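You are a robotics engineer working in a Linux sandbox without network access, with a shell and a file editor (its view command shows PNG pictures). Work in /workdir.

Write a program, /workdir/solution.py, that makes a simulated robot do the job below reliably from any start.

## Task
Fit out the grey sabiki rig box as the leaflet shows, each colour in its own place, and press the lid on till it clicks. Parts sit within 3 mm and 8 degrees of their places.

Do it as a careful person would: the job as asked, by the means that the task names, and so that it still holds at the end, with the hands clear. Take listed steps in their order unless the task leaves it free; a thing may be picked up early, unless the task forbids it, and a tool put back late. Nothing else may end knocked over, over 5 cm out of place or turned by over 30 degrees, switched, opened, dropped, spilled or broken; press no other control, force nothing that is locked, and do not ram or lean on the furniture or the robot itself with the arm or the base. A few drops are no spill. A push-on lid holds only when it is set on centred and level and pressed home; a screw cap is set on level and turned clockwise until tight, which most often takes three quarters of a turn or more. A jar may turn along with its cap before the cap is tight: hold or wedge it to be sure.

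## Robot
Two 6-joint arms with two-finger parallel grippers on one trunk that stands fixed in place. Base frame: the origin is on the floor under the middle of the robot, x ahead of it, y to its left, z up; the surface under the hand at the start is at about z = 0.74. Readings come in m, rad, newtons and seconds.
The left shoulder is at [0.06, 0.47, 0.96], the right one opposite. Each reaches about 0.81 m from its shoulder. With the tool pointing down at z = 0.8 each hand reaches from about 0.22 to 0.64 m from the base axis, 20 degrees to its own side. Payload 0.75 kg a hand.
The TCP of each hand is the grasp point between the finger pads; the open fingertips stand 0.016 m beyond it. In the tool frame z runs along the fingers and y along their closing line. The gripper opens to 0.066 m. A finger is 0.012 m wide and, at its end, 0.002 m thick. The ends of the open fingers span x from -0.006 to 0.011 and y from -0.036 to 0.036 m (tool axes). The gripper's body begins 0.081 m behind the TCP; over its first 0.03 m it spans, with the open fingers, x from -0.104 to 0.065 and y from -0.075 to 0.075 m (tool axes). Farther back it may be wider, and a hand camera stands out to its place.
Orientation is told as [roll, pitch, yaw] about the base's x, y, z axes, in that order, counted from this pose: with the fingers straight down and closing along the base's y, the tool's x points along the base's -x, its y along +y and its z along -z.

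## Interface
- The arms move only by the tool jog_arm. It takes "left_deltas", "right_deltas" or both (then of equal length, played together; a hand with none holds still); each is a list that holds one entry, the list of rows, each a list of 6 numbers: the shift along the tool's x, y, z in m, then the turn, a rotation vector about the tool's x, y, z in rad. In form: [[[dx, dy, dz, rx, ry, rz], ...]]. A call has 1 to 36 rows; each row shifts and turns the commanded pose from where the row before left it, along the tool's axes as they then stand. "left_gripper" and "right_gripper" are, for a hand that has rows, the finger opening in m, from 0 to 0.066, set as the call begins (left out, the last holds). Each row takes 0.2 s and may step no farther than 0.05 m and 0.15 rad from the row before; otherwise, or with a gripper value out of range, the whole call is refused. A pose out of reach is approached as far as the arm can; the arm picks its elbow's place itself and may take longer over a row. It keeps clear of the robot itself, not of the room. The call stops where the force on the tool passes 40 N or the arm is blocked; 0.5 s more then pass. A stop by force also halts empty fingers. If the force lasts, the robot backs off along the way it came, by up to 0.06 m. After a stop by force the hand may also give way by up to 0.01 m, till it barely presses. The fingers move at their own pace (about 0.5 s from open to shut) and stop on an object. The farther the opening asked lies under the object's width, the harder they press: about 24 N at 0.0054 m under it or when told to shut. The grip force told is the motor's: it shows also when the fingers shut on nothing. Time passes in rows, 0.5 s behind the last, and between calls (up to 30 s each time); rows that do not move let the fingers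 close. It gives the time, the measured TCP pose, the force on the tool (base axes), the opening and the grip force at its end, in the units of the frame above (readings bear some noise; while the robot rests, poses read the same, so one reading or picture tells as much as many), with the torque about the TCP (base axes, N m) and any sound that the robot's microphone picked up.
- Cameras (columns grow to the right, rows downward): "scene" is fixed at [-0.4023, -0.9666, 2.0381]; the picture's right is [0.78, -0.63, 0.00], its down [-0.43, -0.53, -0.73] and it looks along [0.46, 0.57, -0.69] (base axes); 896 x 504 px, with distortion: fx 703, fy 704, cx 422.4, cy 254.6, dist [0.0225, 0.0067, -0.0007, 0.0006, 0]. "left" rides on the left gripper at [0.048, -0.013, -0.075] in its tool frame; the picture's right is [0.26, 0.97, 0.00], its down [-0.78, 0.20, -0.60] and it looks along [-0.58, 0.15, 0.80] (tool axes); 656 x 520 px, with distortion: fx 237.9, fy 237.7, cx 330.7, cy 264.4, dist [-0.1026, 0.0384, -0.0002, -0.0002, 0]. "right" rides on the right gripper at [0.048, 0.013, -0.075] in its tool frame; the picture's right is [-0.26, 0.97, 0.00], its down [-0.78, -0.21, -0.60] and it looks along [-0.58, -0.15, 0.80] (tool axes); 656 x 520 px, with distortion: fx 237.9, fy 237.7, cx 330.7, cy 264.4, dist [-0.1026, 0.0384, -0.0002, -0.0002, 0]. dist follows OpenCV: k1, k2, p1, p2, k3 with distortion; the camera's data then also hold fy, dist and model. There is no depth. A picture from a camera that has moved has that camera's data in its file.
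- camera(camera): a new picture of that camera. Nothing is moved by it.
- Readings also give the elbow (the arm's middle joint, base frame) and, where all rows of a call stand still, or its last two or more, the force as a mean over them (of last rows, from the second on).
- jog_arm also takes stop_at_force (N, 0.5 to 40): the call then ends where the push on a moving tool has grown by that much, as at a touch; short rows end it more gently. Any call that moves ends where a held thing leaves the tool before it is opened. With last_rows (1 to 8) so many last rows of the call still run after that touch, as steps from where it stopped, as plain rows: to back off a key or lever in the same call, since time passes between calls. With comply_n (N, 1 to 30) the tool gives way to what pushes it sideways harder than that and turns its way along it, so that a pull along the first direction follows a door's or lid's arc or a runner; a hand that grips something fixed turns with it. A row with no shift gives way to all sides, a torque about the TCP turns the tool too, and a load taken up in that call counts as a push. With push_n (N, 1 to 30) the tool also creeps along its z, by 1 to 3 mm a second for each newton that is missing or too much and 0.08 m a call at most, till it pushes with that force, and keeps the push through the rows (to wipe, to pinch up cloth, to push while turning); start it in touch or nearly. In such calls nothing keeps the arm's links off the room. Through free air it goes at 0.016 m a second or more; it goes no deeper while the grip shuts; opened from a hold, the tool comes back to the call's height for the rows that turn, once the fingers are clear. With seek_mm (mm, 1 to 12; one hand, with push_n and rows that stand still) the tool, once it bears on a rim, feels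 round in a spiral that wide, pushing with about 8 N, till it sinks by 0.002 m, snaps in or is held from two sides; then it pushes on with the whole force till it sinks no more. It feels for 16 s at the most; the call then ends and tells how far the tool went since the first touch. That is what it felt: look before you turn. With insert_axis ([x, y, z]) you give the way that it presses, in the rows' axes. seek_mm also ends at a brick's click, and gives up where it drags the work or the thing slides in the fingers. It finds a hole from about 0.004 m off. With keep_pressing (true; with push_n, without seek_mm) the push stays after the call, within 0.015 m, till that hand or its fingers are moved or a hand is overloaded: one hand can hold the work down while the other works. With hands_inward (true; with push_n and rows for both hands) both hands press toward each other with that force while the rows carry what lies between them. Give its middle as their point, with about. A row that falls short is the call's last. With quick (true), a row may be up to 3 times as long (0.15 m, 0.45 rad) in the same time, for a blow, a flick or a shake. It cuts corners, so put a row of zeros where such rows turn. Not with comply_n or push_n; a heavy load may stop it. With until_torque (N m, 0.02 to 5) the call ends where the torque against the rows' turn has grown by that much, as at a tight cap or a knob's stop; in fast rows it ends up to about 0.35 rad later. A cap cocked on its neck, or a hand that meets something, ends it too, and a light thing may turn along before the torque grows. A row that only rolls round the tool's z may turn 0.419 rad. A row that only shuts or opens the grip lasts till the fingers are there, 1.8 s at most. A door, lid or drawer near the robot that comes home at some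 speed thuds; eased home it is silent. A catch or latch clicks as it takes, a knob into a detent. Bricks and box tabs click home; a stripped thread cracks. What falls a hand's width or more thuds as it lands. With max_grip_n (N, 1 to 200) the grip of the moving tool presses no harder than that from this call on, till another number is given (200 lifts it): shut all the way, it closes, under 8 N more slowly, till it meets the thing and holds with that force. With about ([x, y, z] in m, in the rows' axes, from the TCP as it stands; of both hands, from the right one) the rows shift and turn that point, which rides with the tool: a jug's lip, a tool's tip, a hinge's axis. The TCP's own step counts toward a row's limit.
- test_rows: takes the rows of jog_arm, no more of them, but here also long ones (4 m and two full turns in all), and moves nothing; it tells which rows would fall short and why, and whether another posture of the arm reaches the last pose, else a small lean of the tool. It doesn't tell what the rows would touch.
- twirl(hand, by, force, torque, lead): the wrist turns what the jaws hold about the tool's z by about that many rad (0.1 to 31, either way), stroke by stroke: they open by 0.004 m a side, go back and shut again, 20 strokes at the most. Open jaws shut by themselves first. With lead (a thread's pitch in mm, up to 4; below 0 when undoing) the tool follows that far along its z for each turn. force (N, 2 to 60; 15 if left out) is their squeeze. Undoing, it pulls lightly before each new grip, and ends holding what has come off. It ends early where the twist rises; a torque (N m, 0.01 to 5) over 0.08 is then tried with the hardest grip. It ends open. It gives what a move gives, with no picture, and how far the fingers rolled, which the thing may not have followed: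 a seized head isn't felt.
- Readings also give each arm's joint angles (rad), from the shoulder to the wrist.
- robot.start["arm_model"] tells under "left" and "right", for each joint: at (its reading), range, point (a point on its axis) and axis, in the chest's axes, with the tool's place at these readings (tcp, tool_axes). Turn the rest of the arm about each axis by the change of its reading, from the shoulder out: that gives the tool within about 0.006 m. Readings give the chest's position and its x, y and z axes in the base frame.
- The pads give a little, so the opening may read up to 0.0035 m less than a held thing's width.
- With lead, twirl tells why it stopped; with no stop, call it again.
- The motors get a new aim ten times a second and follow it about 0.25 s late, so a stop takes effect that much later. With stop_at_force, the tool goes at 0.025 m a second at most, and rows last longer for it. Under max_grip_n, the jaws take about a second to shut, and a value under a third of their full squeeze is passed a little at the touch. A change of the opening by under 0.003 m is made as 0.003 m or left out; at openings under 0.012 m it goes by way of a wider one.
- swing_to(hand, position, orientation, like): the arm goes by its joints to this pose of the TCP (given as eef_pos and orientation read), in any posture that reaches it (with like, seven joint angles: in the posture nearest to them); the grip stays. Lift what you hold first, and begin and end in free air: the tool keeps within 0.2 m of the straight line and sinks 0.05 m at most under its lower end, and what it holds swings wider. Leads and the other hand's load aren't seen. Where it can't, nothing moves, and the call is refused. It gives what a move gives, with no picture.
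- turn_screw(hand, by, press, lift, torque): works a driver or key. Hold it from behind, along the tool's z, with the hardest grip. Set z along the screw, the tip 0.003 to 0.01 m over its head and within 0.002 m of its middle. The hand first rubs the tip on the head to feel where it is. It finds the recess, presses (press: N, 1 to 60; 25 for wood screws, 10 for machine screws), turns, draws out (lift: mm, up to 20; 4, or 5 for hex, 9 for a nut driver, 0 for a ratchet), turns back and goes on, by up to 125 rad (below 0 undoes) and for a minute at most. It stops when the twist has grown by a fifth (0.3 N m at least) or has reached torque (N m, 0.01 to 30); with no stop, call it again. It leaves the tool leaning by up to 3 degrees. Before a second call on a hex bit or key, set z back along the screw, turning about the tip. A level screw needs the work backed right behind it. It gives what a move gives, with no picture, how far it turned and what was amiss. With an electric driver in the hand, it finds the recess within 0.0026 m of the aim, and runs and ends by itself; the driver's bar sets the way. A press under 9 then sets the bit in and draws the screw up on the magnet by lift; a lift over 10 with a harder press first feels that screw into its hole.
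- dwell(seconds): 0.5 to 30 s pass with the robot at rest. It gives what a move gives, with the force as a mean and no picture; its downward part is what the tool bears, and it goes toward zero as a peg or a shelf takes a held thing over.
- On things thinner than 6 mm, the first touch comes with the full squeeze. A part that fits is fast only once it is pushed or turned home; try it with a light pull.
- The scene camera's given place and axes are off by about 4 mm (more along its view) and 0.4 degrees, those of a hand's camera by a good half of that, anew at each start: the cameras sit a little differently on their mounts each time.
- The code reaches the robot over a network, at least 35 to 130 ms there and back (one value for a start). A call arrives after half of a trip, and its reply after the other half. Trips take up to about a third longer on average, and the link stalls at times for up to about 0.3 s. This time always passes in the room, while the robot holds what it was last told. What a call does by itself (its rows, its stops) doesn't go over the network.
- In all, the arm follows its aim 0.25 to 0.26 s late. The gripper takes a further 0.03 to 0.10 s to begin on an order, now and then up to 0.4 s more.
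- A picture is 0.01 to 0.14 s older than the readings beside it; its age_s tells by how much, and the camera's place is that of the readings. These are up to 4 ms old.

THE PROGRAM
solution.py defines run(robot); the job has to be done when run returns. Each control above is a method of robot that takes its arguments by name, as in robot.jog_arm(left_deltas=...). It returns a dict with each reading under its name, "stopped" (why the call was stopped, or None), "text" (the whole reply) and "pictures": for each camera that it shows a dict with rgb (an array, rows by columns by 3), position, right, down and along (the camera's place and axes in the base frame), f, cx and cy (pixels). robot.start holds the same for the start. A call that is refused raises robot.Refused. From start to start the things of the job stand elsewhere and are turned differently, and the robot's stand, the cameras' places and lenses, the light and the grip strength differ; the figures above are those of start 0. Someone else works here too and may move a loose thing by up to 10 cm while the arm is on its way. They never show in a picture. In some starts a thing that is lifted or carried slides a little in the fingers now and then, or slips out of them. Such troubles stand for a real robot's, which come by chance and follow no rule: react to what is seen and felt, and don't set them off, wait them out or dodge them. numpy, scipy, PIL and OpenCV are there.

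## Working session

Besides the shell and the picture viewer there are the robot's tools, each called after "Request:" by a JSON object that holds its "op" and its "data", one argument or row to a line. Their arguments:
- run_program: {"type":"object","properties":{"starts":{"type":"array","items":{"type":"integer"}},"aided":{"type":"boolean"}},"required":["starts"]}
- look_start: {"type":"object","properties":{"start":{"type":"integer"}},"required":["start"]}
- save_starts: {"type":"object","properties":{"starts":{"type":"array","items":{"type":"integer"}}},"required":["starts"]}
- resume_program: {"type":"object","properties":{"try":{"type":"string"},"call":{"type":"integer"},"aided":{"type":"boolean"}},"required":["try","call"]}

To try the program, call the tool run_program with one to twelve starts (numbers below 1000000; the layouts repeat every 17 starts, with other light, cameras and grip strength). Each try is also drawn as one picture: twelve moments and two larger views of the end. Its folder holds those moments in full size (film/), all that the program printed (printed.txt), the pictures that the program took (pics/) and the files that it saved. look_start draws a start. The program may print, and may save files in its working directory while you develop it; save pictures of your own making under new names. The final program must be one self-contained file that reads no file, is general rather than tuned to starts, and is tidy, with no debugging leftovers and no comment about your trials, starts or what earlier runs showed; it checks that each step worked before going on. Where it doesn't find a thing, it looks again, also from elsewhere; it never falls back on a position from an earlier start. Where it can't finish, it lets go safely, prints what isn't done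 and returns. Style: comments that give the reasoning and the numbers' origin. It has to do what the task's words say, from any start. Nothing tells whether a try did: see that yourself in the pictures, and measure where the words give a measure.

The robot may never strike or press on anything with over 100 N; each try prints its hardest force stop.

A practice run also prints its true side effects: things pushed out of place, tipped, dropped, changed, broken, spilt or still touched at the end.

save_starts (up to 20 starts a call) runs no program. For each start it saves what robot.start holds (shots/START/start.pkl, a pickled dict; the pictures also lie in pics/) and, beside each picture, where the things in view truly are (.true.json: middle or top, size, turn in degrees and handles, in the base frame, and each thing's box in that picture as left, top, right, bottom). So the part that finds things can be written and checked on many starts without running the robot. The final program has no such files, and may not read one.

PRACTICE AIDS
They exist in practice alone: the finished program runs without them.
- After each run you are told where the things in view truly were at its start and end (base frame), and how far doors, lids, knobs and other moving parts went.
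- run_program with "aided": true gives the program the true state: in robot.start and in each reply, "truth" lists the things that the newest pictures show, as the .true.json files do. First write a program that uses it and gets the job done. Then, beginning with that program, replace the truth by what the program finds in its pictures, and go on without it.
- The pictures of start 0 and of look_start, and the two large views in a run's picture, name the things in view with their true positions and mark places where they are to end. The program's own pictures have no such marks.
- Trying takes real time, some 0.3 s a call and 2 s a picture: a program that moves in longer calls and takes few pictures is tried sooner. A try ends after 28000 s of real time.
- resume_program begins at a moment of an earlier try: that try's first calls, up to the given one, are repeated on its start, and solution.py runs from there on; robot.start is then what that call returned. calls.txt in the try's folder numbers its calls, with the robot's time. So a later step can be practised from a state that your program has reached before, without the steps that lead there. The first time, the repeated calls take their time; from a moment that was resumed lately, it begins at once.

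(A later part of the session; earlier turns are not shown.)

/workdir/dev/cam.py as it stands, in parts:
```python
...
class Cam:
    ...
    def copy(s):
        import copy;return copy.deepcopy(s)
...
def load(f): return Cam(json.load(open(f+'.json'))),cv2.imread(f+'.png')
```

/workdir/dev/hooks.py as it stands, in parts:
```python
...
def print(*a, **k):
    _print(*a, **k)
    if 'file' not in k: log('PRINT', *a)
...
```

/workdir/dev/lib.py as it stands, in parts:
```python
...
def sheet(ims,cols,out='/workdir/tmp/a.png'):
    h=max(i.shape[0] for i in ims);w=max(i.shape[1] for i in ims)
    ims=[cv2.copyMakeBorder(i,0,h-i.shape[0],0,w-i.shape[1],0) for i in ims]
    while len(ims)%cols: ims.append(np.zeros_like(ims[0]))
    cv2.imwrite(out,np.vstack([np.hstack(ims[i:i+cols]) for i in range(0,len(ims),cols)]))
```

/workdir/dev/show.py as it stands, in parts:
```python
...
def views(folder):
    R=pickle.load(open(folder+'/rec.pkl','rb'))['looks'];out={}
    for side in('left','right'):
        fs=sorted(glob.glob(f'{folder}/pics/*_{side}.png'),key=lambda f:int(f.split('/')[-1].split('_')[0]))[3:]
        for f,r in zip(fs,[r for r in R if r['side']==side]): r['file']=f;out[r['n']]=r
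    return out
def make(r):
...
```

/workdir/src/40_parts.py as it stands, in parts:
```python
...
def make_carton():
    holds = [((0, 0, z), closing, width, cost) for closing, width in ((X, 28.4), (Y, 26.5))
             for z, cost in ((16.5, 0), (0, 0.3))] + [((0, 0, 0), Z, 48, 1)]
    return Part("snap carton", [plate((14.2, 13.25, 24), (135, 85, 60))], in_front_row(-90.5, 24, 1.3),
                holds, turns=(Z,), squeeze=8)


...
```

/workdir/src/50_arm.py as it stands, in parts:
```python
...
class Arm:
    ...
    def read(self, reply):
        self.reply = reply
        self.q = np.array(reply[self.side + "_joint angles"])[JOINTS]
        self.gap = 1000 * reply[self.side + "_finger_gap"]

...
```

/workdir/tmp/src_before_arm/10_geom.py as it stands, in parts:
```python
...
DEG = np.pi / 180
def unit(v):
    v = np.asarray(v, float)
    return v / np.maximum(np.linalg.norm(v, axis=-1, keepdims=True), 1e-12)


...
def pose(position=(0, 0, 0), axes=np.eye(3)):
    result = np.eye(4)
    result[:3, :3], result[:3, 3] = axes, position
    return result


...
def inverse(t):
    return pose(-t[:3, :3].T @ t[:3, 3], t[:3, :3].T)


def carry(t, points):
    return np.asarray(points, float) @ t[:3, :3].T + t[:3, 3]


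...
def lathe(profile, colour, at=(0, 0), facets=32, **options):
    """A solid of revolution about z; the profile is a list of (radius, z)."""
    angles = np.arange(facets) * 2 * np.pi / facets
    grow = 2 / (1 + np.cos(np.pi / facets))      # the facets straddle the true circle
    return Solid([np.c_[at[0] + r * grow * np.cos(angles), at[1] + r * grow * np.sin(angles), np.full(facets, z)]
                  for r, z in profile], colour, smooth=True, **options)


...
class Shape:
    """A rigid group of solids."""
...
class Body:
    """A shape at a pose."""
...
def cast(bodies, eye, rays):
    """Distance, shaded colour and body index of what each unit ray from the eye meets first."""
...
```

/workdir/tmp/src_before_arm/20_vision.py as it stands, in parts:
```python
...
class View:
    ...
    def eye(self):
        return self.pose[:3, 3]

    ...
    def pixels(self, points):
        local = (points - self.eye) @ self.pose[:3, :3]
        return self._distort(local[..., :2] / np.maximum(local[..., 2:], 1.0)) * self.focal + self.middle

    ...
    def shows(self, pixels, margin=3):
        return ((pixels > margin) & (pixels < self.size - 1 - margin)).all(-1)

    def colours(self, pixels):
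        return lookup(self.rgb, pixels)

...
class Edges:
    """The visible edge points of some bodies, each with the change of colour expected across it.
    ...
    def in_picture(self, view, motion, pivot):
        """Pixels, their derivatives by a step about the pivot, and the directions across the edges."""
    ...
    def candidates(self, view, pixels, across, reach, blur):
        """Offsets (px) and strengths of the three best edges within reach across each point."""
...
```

View /workdir/tmp/b.png

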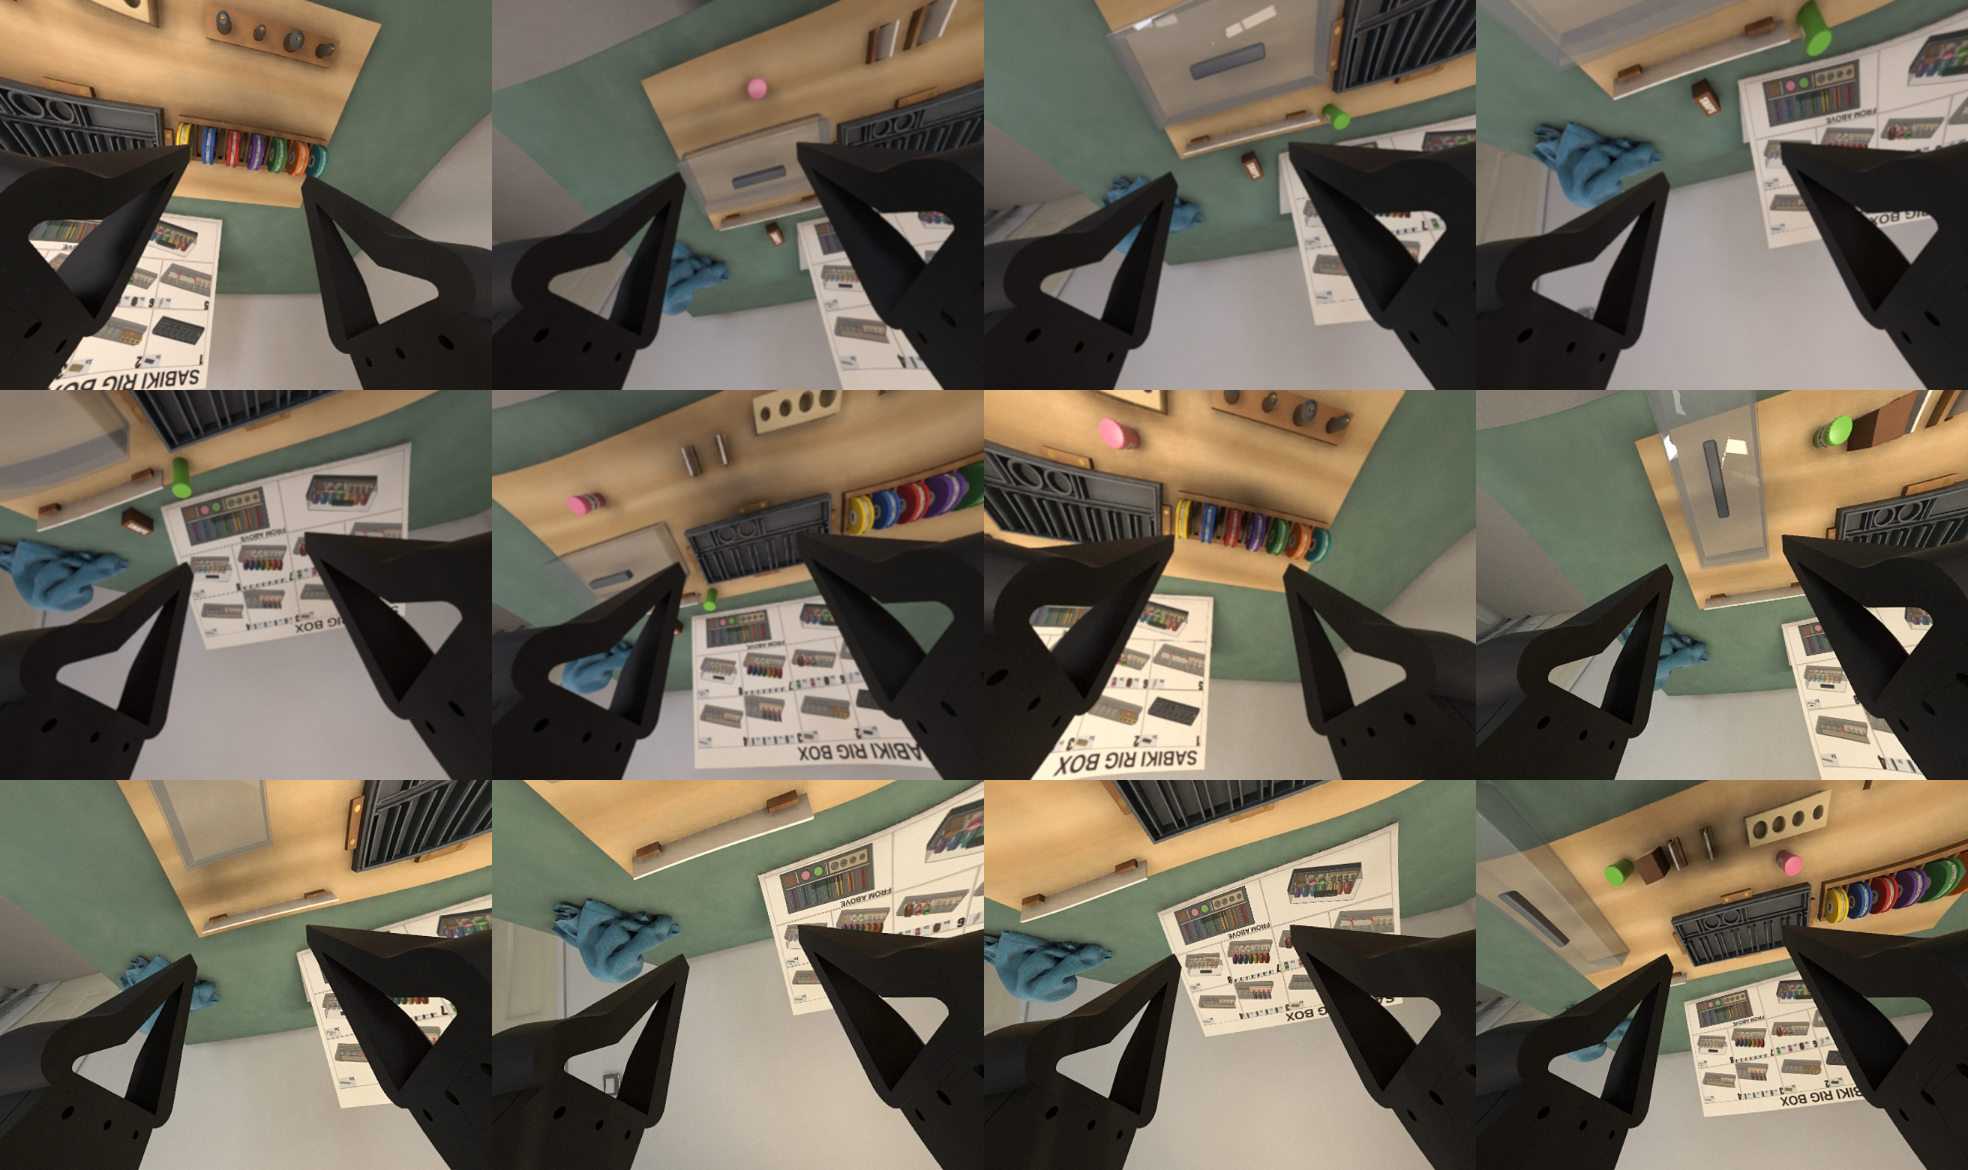

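```bash
cd /workdir; ls runs/009_*/rec.pkl; ls runs/009_start3/pics | tr '\n' ' ' | cut -c1-600; python3 dev/show.py 011 5 355,357,376,378,382,385 2.2 220,110,440,330 plain;  cp tmp/a.png tmp/b.png;  python3 dev/show.py 011 5 355,357,376,378,382,385 2.2 220,110,440,330
```

```text
runs/009_start0/rec.pkl
runs/009_start13/rec.pkl
runs/009_start14/rec.pkl
runs/009_start15/rec.pkl
runs/009_start16/rec.pkl
runs/009_start2/rec.pkl
runs/009_start4/rec.pkl
runs/009_start6/rec.pkl
000_left.json 000_left.png 000_right.json 000_right.png 000_scene.json 000_scene.png 005_right.json 005_right.png 007_right.json 007_right.png 009_left.json 009_left.png 011_left.json 011_left.png 014_left.json 014_left.png 017_left.json 017_left.png 021_right.json 021_right.png 023_right.json 023_right.png 026_right.json 026_right.png 029_right.json 029_right.png 031_right.json 031_right.png 034_right.json 034_right.png 036_right.json 036_right.png 038_right.json 038_right.png 
```

View /workdir/tmp/b.png

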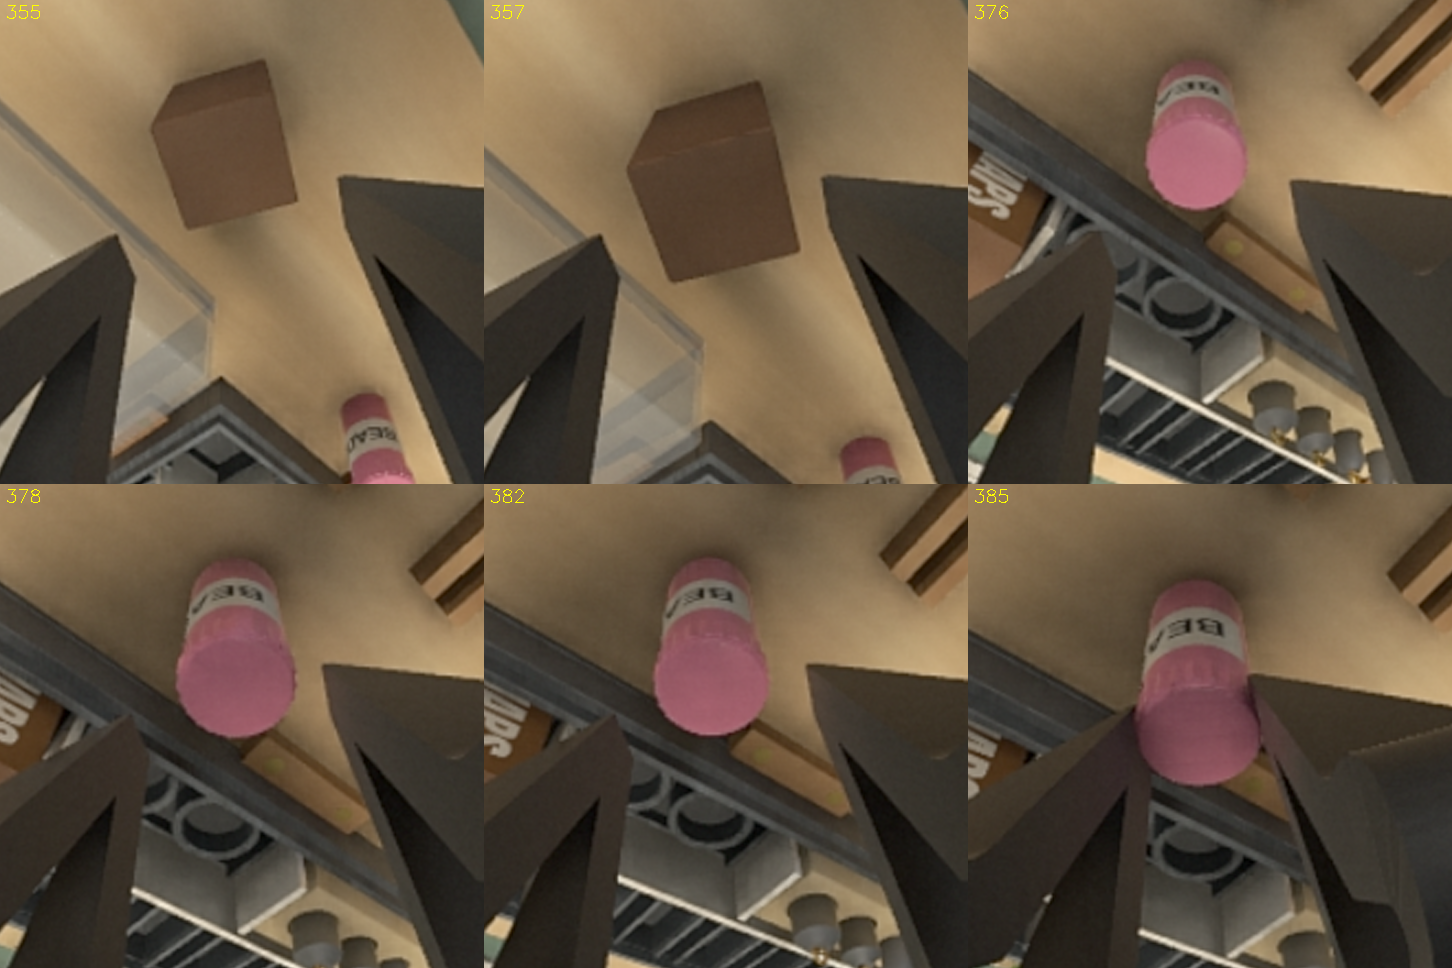

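View /workdir/tmp/a.png

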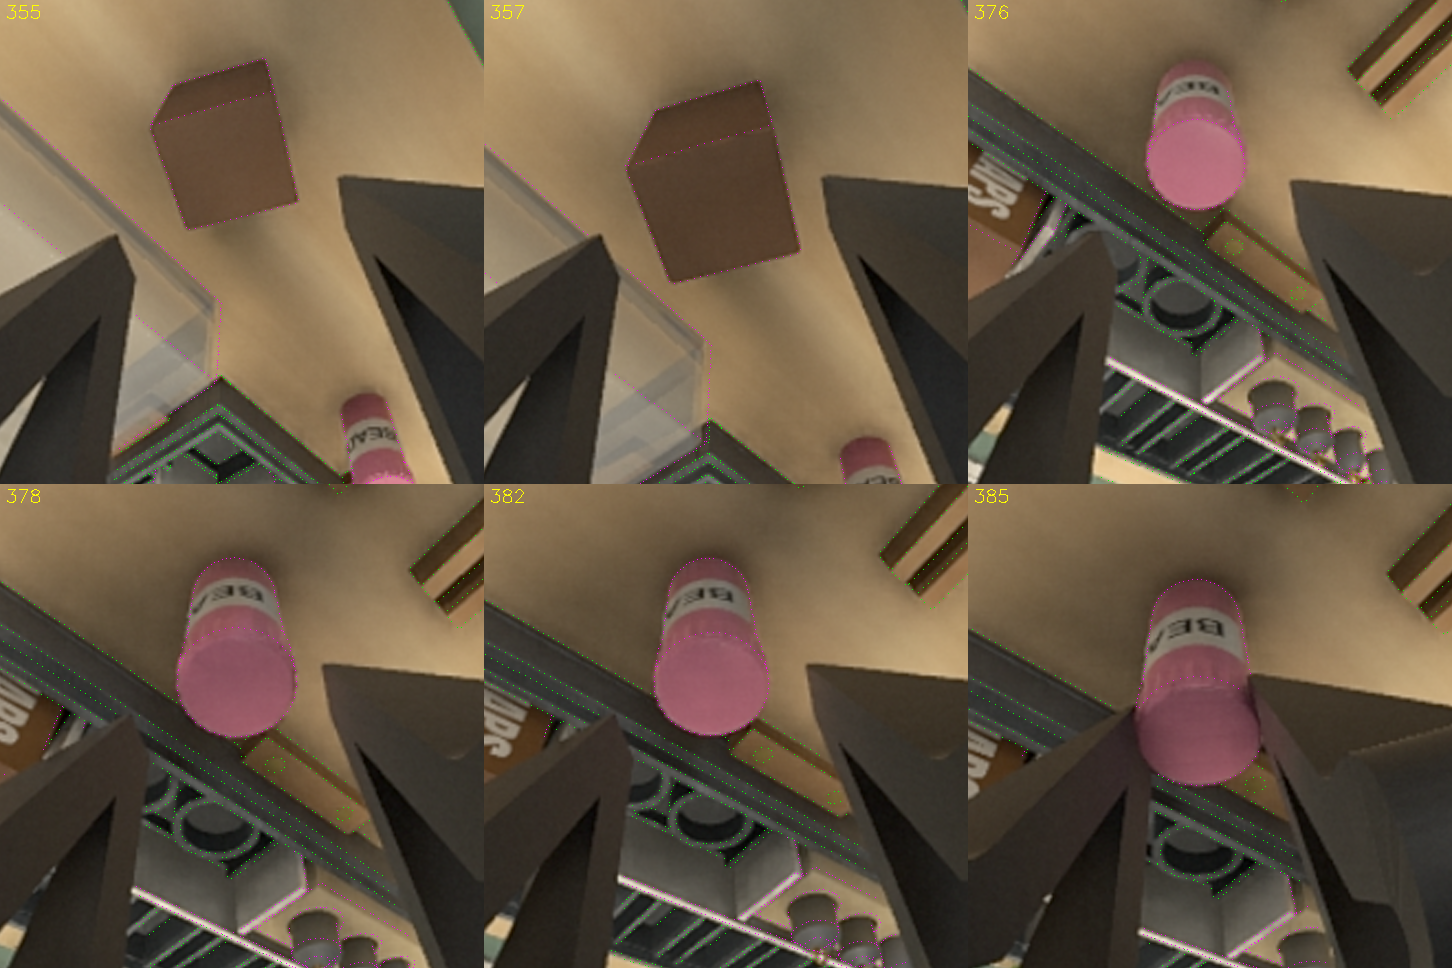

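```bash
cd /workdir; cat > tmp/t.py <<'E'
exec(open('dev/show.py').read().split("if __name__")[0])
from scipy.optimize import least_squares
V=views('runs/011_start5')
vs=[make(V[n]) for n in (17,25,355,357,374,376,378,380,382)]
def shape(p):
    rb,rc,z0,top=p[:4]
    return Shape([lathe([(rb,-23.5),(rb,z0)],(240,130,155)),lathe([(rc,z0),(rc,top)],(240,130,155))])
p=np.array([10.5,11.1,13.8,23.5,-87.5,-56.3])
for it in range(4):
    A=[];B=[]
    for v in vs:
        others=v.fix+[q for q in v.parts if q.pose is not None and 'pink' not in q.name]
        b=Body(shape(p),pose((p[4],p[5],23.5)));e=Edges(v,[b],others,shun=v.fingers,shadow=.6)
        if len(e)<8: continue
        px,sl,ac=e.in_picture(v,np.eye(4),b.pose[:3,3]);pl,stg=e.candidates(v,px,ac,3,.8)
        loc=carry(inverse(b.pose),e.points);cap=np.hypot(loc[:,0],loc[:,1])>(p[0]+p[1])/2;rad=unit(loc*[1,1,0])
        J=np.einsum('ni,nij->nj',ac,sl)[:,:3]
        M=np.c_[(J*rad).sum(1)*~cap,(J*rad).sum(1)*cap,J[:,2]*(abs(loc[:,2]-p[2])<.01),J[:,2]*(abs(loc[:,2]-p[3])<.01),J[:,0],J[:,1]]
        w=stg[:,0]*np.exp(-.5*(pl[:,0]/1.5)**2);A.append(M*np.sqrt(w)[:,None]);B.append(pl[:,0]*np.sqrt(w))
        if it==3: print(v.rec['n'],len(e),(stg*np.exp(-.5*pl**2)).max(1).mean())
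    A=np.vstack(A);B=np.concatenate(B);p=p+np.linalg.solve(A.T@A+np.eye(6),A.T@B);print(p)
ims=[]
for v in vs:
    a,z=np.meshgrid(np.arange(0,360,1.)*DEG,np.arange(26,-26,-.25));pts=np.stack([p[4]+10.6*np.cos(a),p[5]+10.6*np.sin(a),23.5+z],-1)
    im=v.colours(v.pixels(pts))[:,:,::-1].copy();facing=((v.eye-pts)*np.stack([np.cos(a),np.sin(a),0*a],-1)).sum(-1)>0;im[~facing]=0
    for zz in range(-20,21,10): im[int((26-zz)*4),::6]=(0,255,255)
    ims.append(im.astype(np.uint8))
sheet(ims,3)
E
python3 tmp/t.py
```

```text
[ 10.73  11.24  13.14  23.06 -87.64 -56.25]
[ 10.77  11.31  12.51  22.98 -87.69 -56.24]
[ 10.76  11.34  12.01  22.96 -87.73 -56.25]
17 117 0.7176129073611388
25 71 0.6961543548065554
355 93 0.7331701329588802
357 102 0.7613949990243271
374 18 0.35606959964828283
376 120 0.5400494935373932
378 133 0.5109025921454595
380 122 0.5533632937784604
382 134 0.5463122340503388
[ 10.76  11.35  11.45  22.96 -87.73 -56.26]
```

View /workdir/tmp/a.png

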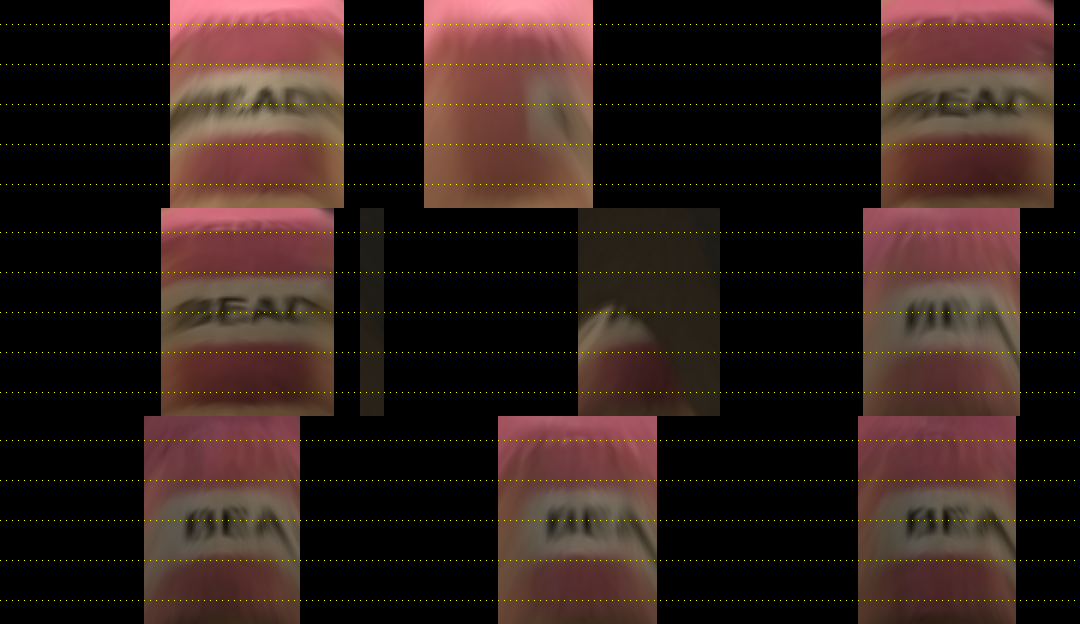

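```bash
cd /workdir; cat > tmp/t.py <<'E'
exec(open('dev/show.py').read().split("if __name__")[0])
ims=[]
for run in ('011_start5','009_start4','009_start0','011_start13','009_start14','009_start2'):
  V=views('runs/'+run);out=[]
  for n,r in V.items():
    T=dict(r['parts'])['snap carton']
    if r['load']=='snap carton': T=r['tool']@r['in_hand']
    if T is None: continue
    eye=carry(inverse(T),r['pose'][:3,3]);s=np.sign(eye[0]);q=(abs(eye[0])-14.2)/np.linalg.norm(eye)**2
    out.append((q,n,T,s))
  k=0
  for q,n,T,s in sorted(out,key=lambda o:-o[0]):
    v=make(V[n]);z,y=np.meshgrid(np.arange(-26,26,.2),np.arange(-15,15,.2));pts=carry(T,np.stack([0*z+14.2*s,y*s,z],-1))
    px=v.pixels(pts)
    if not v.shows(px).all(): continue
    if (cast(v.fingers,v.eye,unit(pts[::20,::20].reshape(-1,3)-v.eye))[2]>=0).mean()>.1: continue
    im=v.colours(px)[:,:,::-1];im=(im/im.max()*255).astype(np.uint8).copy();cv2.putText(im,f'{run[2:]} {n}',(2,12),0,.4,(0,255,255));ims.append(im);k+=1
    if k==5: break
sheet(ims,5)
E
python3 tmp/t.py
```

```text
(no output)
```

View /workdir/tmp/a.png

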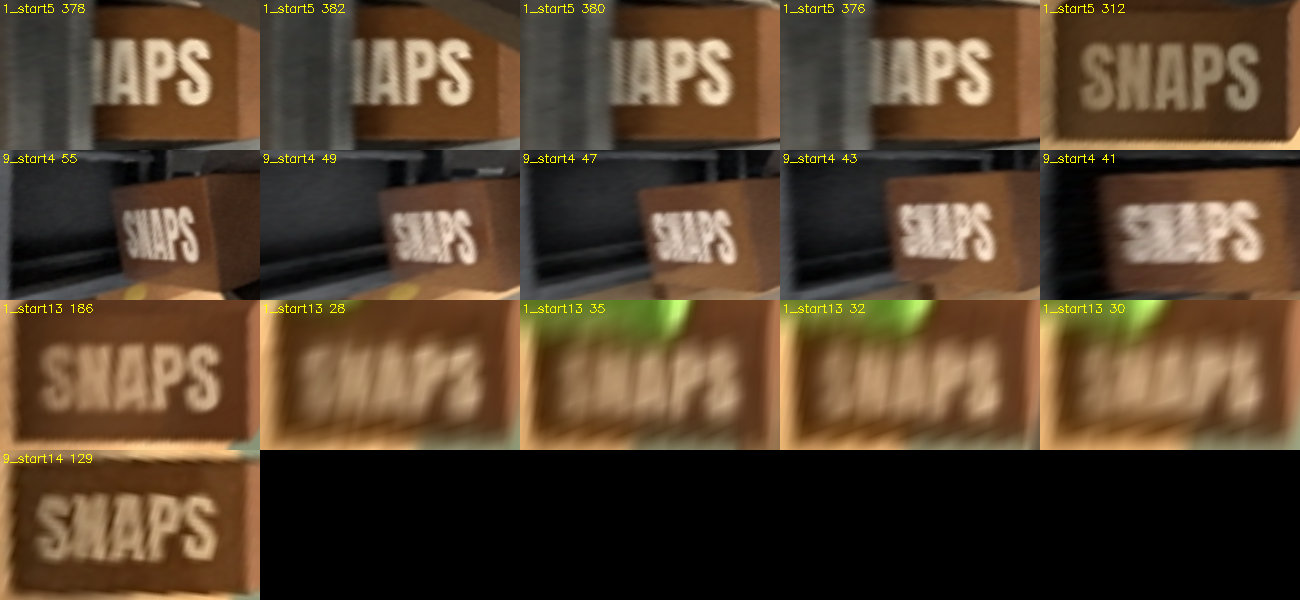

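```bash
cd /workdir; ls start0 start0/pics; python3 - <<'E'
import json
j=json.load(open('shots/0/pics/000_scene.true.json'))
print([k for k in j]); 
for k in j:
    if k!='things': print(k,j[k])
for t in j['things'][:30]: print(t)
E
ls pics | head
```

```text
start0:
pics

start0/pics:
000_left.json
000_left.png
000_right.json
000_right.png
000_scene.json
000_scene.png
['time_s', 'things']
time_s 0.0
{'name': 'sinker rack', 'centre': [0.323, 0.031, 0.773], 'size': [0.092, 0.03, 0.03], 'yaw': 87.0, 'tilt': 0, 'foot_top_z': [0.758, 0.788], 'box': [377, 270, 407, 304]}
{'name': 'thinnest pencil sinker', 'centre': [0.325, 0.19, 0.783], 'size': [0.01, 0.01, 0.043], 'yaw': -90.0, 'tilt': 0, 'foot_top_z': [0.761, 0.804], 'box': [353, 244, 358, 255]}
{'name': 'thin pencil sinker', 'centre': [0.325, 0.27, 0.783], 'size': [0.012, 0.012, 0.043], 'yaw': -90.0, 'tilt': 0, 'foot_top_z': [0.761, 0.804], 'box': [336, 228, 342, 239]}
{'name': 'thick pencil sinker', 'centre': [0.325, 0.15, 0.783], 'size': [0.014, 0.014, 0.043], 'yaw': -90.0, 'tilt': 0, 'foot_top_z': [0.761, 0.804], 'box': [362, 252, 368, 264]}
{'name': 'thickest pencil sinker', 'centre': [0.325, 0.23, 0.783], 'size': [0.016, 0.016, 0.043], 'yaw': -90.0, 'tilt': 0, 'foot_top_z': [0.761, 0.804], 'box': [344, 235, 351, 248]}
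{'name': 'long divider', 'centre': [0.56, -0.29, 0.774], 'size': [0.215, 0.003, 0.032], 'yaw': -90.0, 'tilt': 0, 'foot_top_z': [0.758, 0.79], 'box': [518, 287, 586, 348]}
{'name': 'short divider', 'centre': [0.34, -0.06, 0.775], 'size': [0.003, 0.03, 0.034], 'yaw': -90.0, 'tilt': 0, 'foot_top_z': [0.758, 0.792], 'box': [415, 298, 425, 309]}
{'name': 'short divider', 'centre': [0.34, -0.105, 0.775], 'size': [0.003, 0.03, 0.034], 'yaw': -90.0, 'tilt': 0, 'foot_top_z': [0.758, 0.792], 'box': [427, 309, 433, 320]}
{'name': 'green bead tube', 'centre': [0.562, -0.157, 0.781], 'size': [0.022, 0.022, 0.047], 'yaw': 79.0, 'tilt': 0, 'foot_top_z': [0.758, 0.805], 'box': [507, 274, 518, 293]}
{'name': 'pink bead tube', 'centre': [0.343, -0.268, 0.781], 'size': [0.022, 0.022, 0.047], 'yaw': -171.0, 'tilt': 0, 'foot_top_z': [0.758, 0.805], 'box': [473, 344, 484, 364]}
{'name': 'snap carton', 'centre': [0.64, -0.294, 0.754], 'size': [0.027, 0.029, 0.048], 'yaw': 102.0, 'tilt': 90, 'foot_top_z': [0.74, 0.769], 'box': [563, 297, 584, 320]}
{'name': 'red rig winder', 'centre': [0.465, 0.179, 0.784], 'size': [0.053, 0.053, 0.015], 'yaw': 0.0, 'tilt': 90, 'foot_top_z': [0.758, 0.811], 'box': [391, 220, 410, 239]}
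{'name': 'orange rig winder', 'centre': [0.465, 0.281, 0.784], 'size': [0.053, 0.053, 0.015], 'yaw': 0.0, 'tilt': 90, 'foot_top_z': [0.758, 0.811], 'box': [369, 201, 387, 219]}
{'name': 'yellow rig winder', 'centre': [0.465, 0.111, 0.784], 'size': [0.053, 0.053, 0.015], 'yaw': 0.0, 'tilt': 90, 'foot_top_z': [0.758, 0.811], 'box': [406, 233, 426, 252]}
{'name': 'green rig winder', 'centre': [0.465, 0.247, 0.784], 'size': [0.053, 0.053, 0.015], 'yaw': 0.0, 'tilt': 90, 'foot_top_z': [0.758, 0.811], 'box': [376, 207, 395, 226]}
{'name': 'teal rig winder', 'centre': [0.465, 0.315, 0.784], 'size': [0.053, 0.053, 0.015], 'yaw': 0.0, 'tilt': 90, 'foot_top_z': [0.758, 0.811], 'box': [362, 196, 380, 213]}
```

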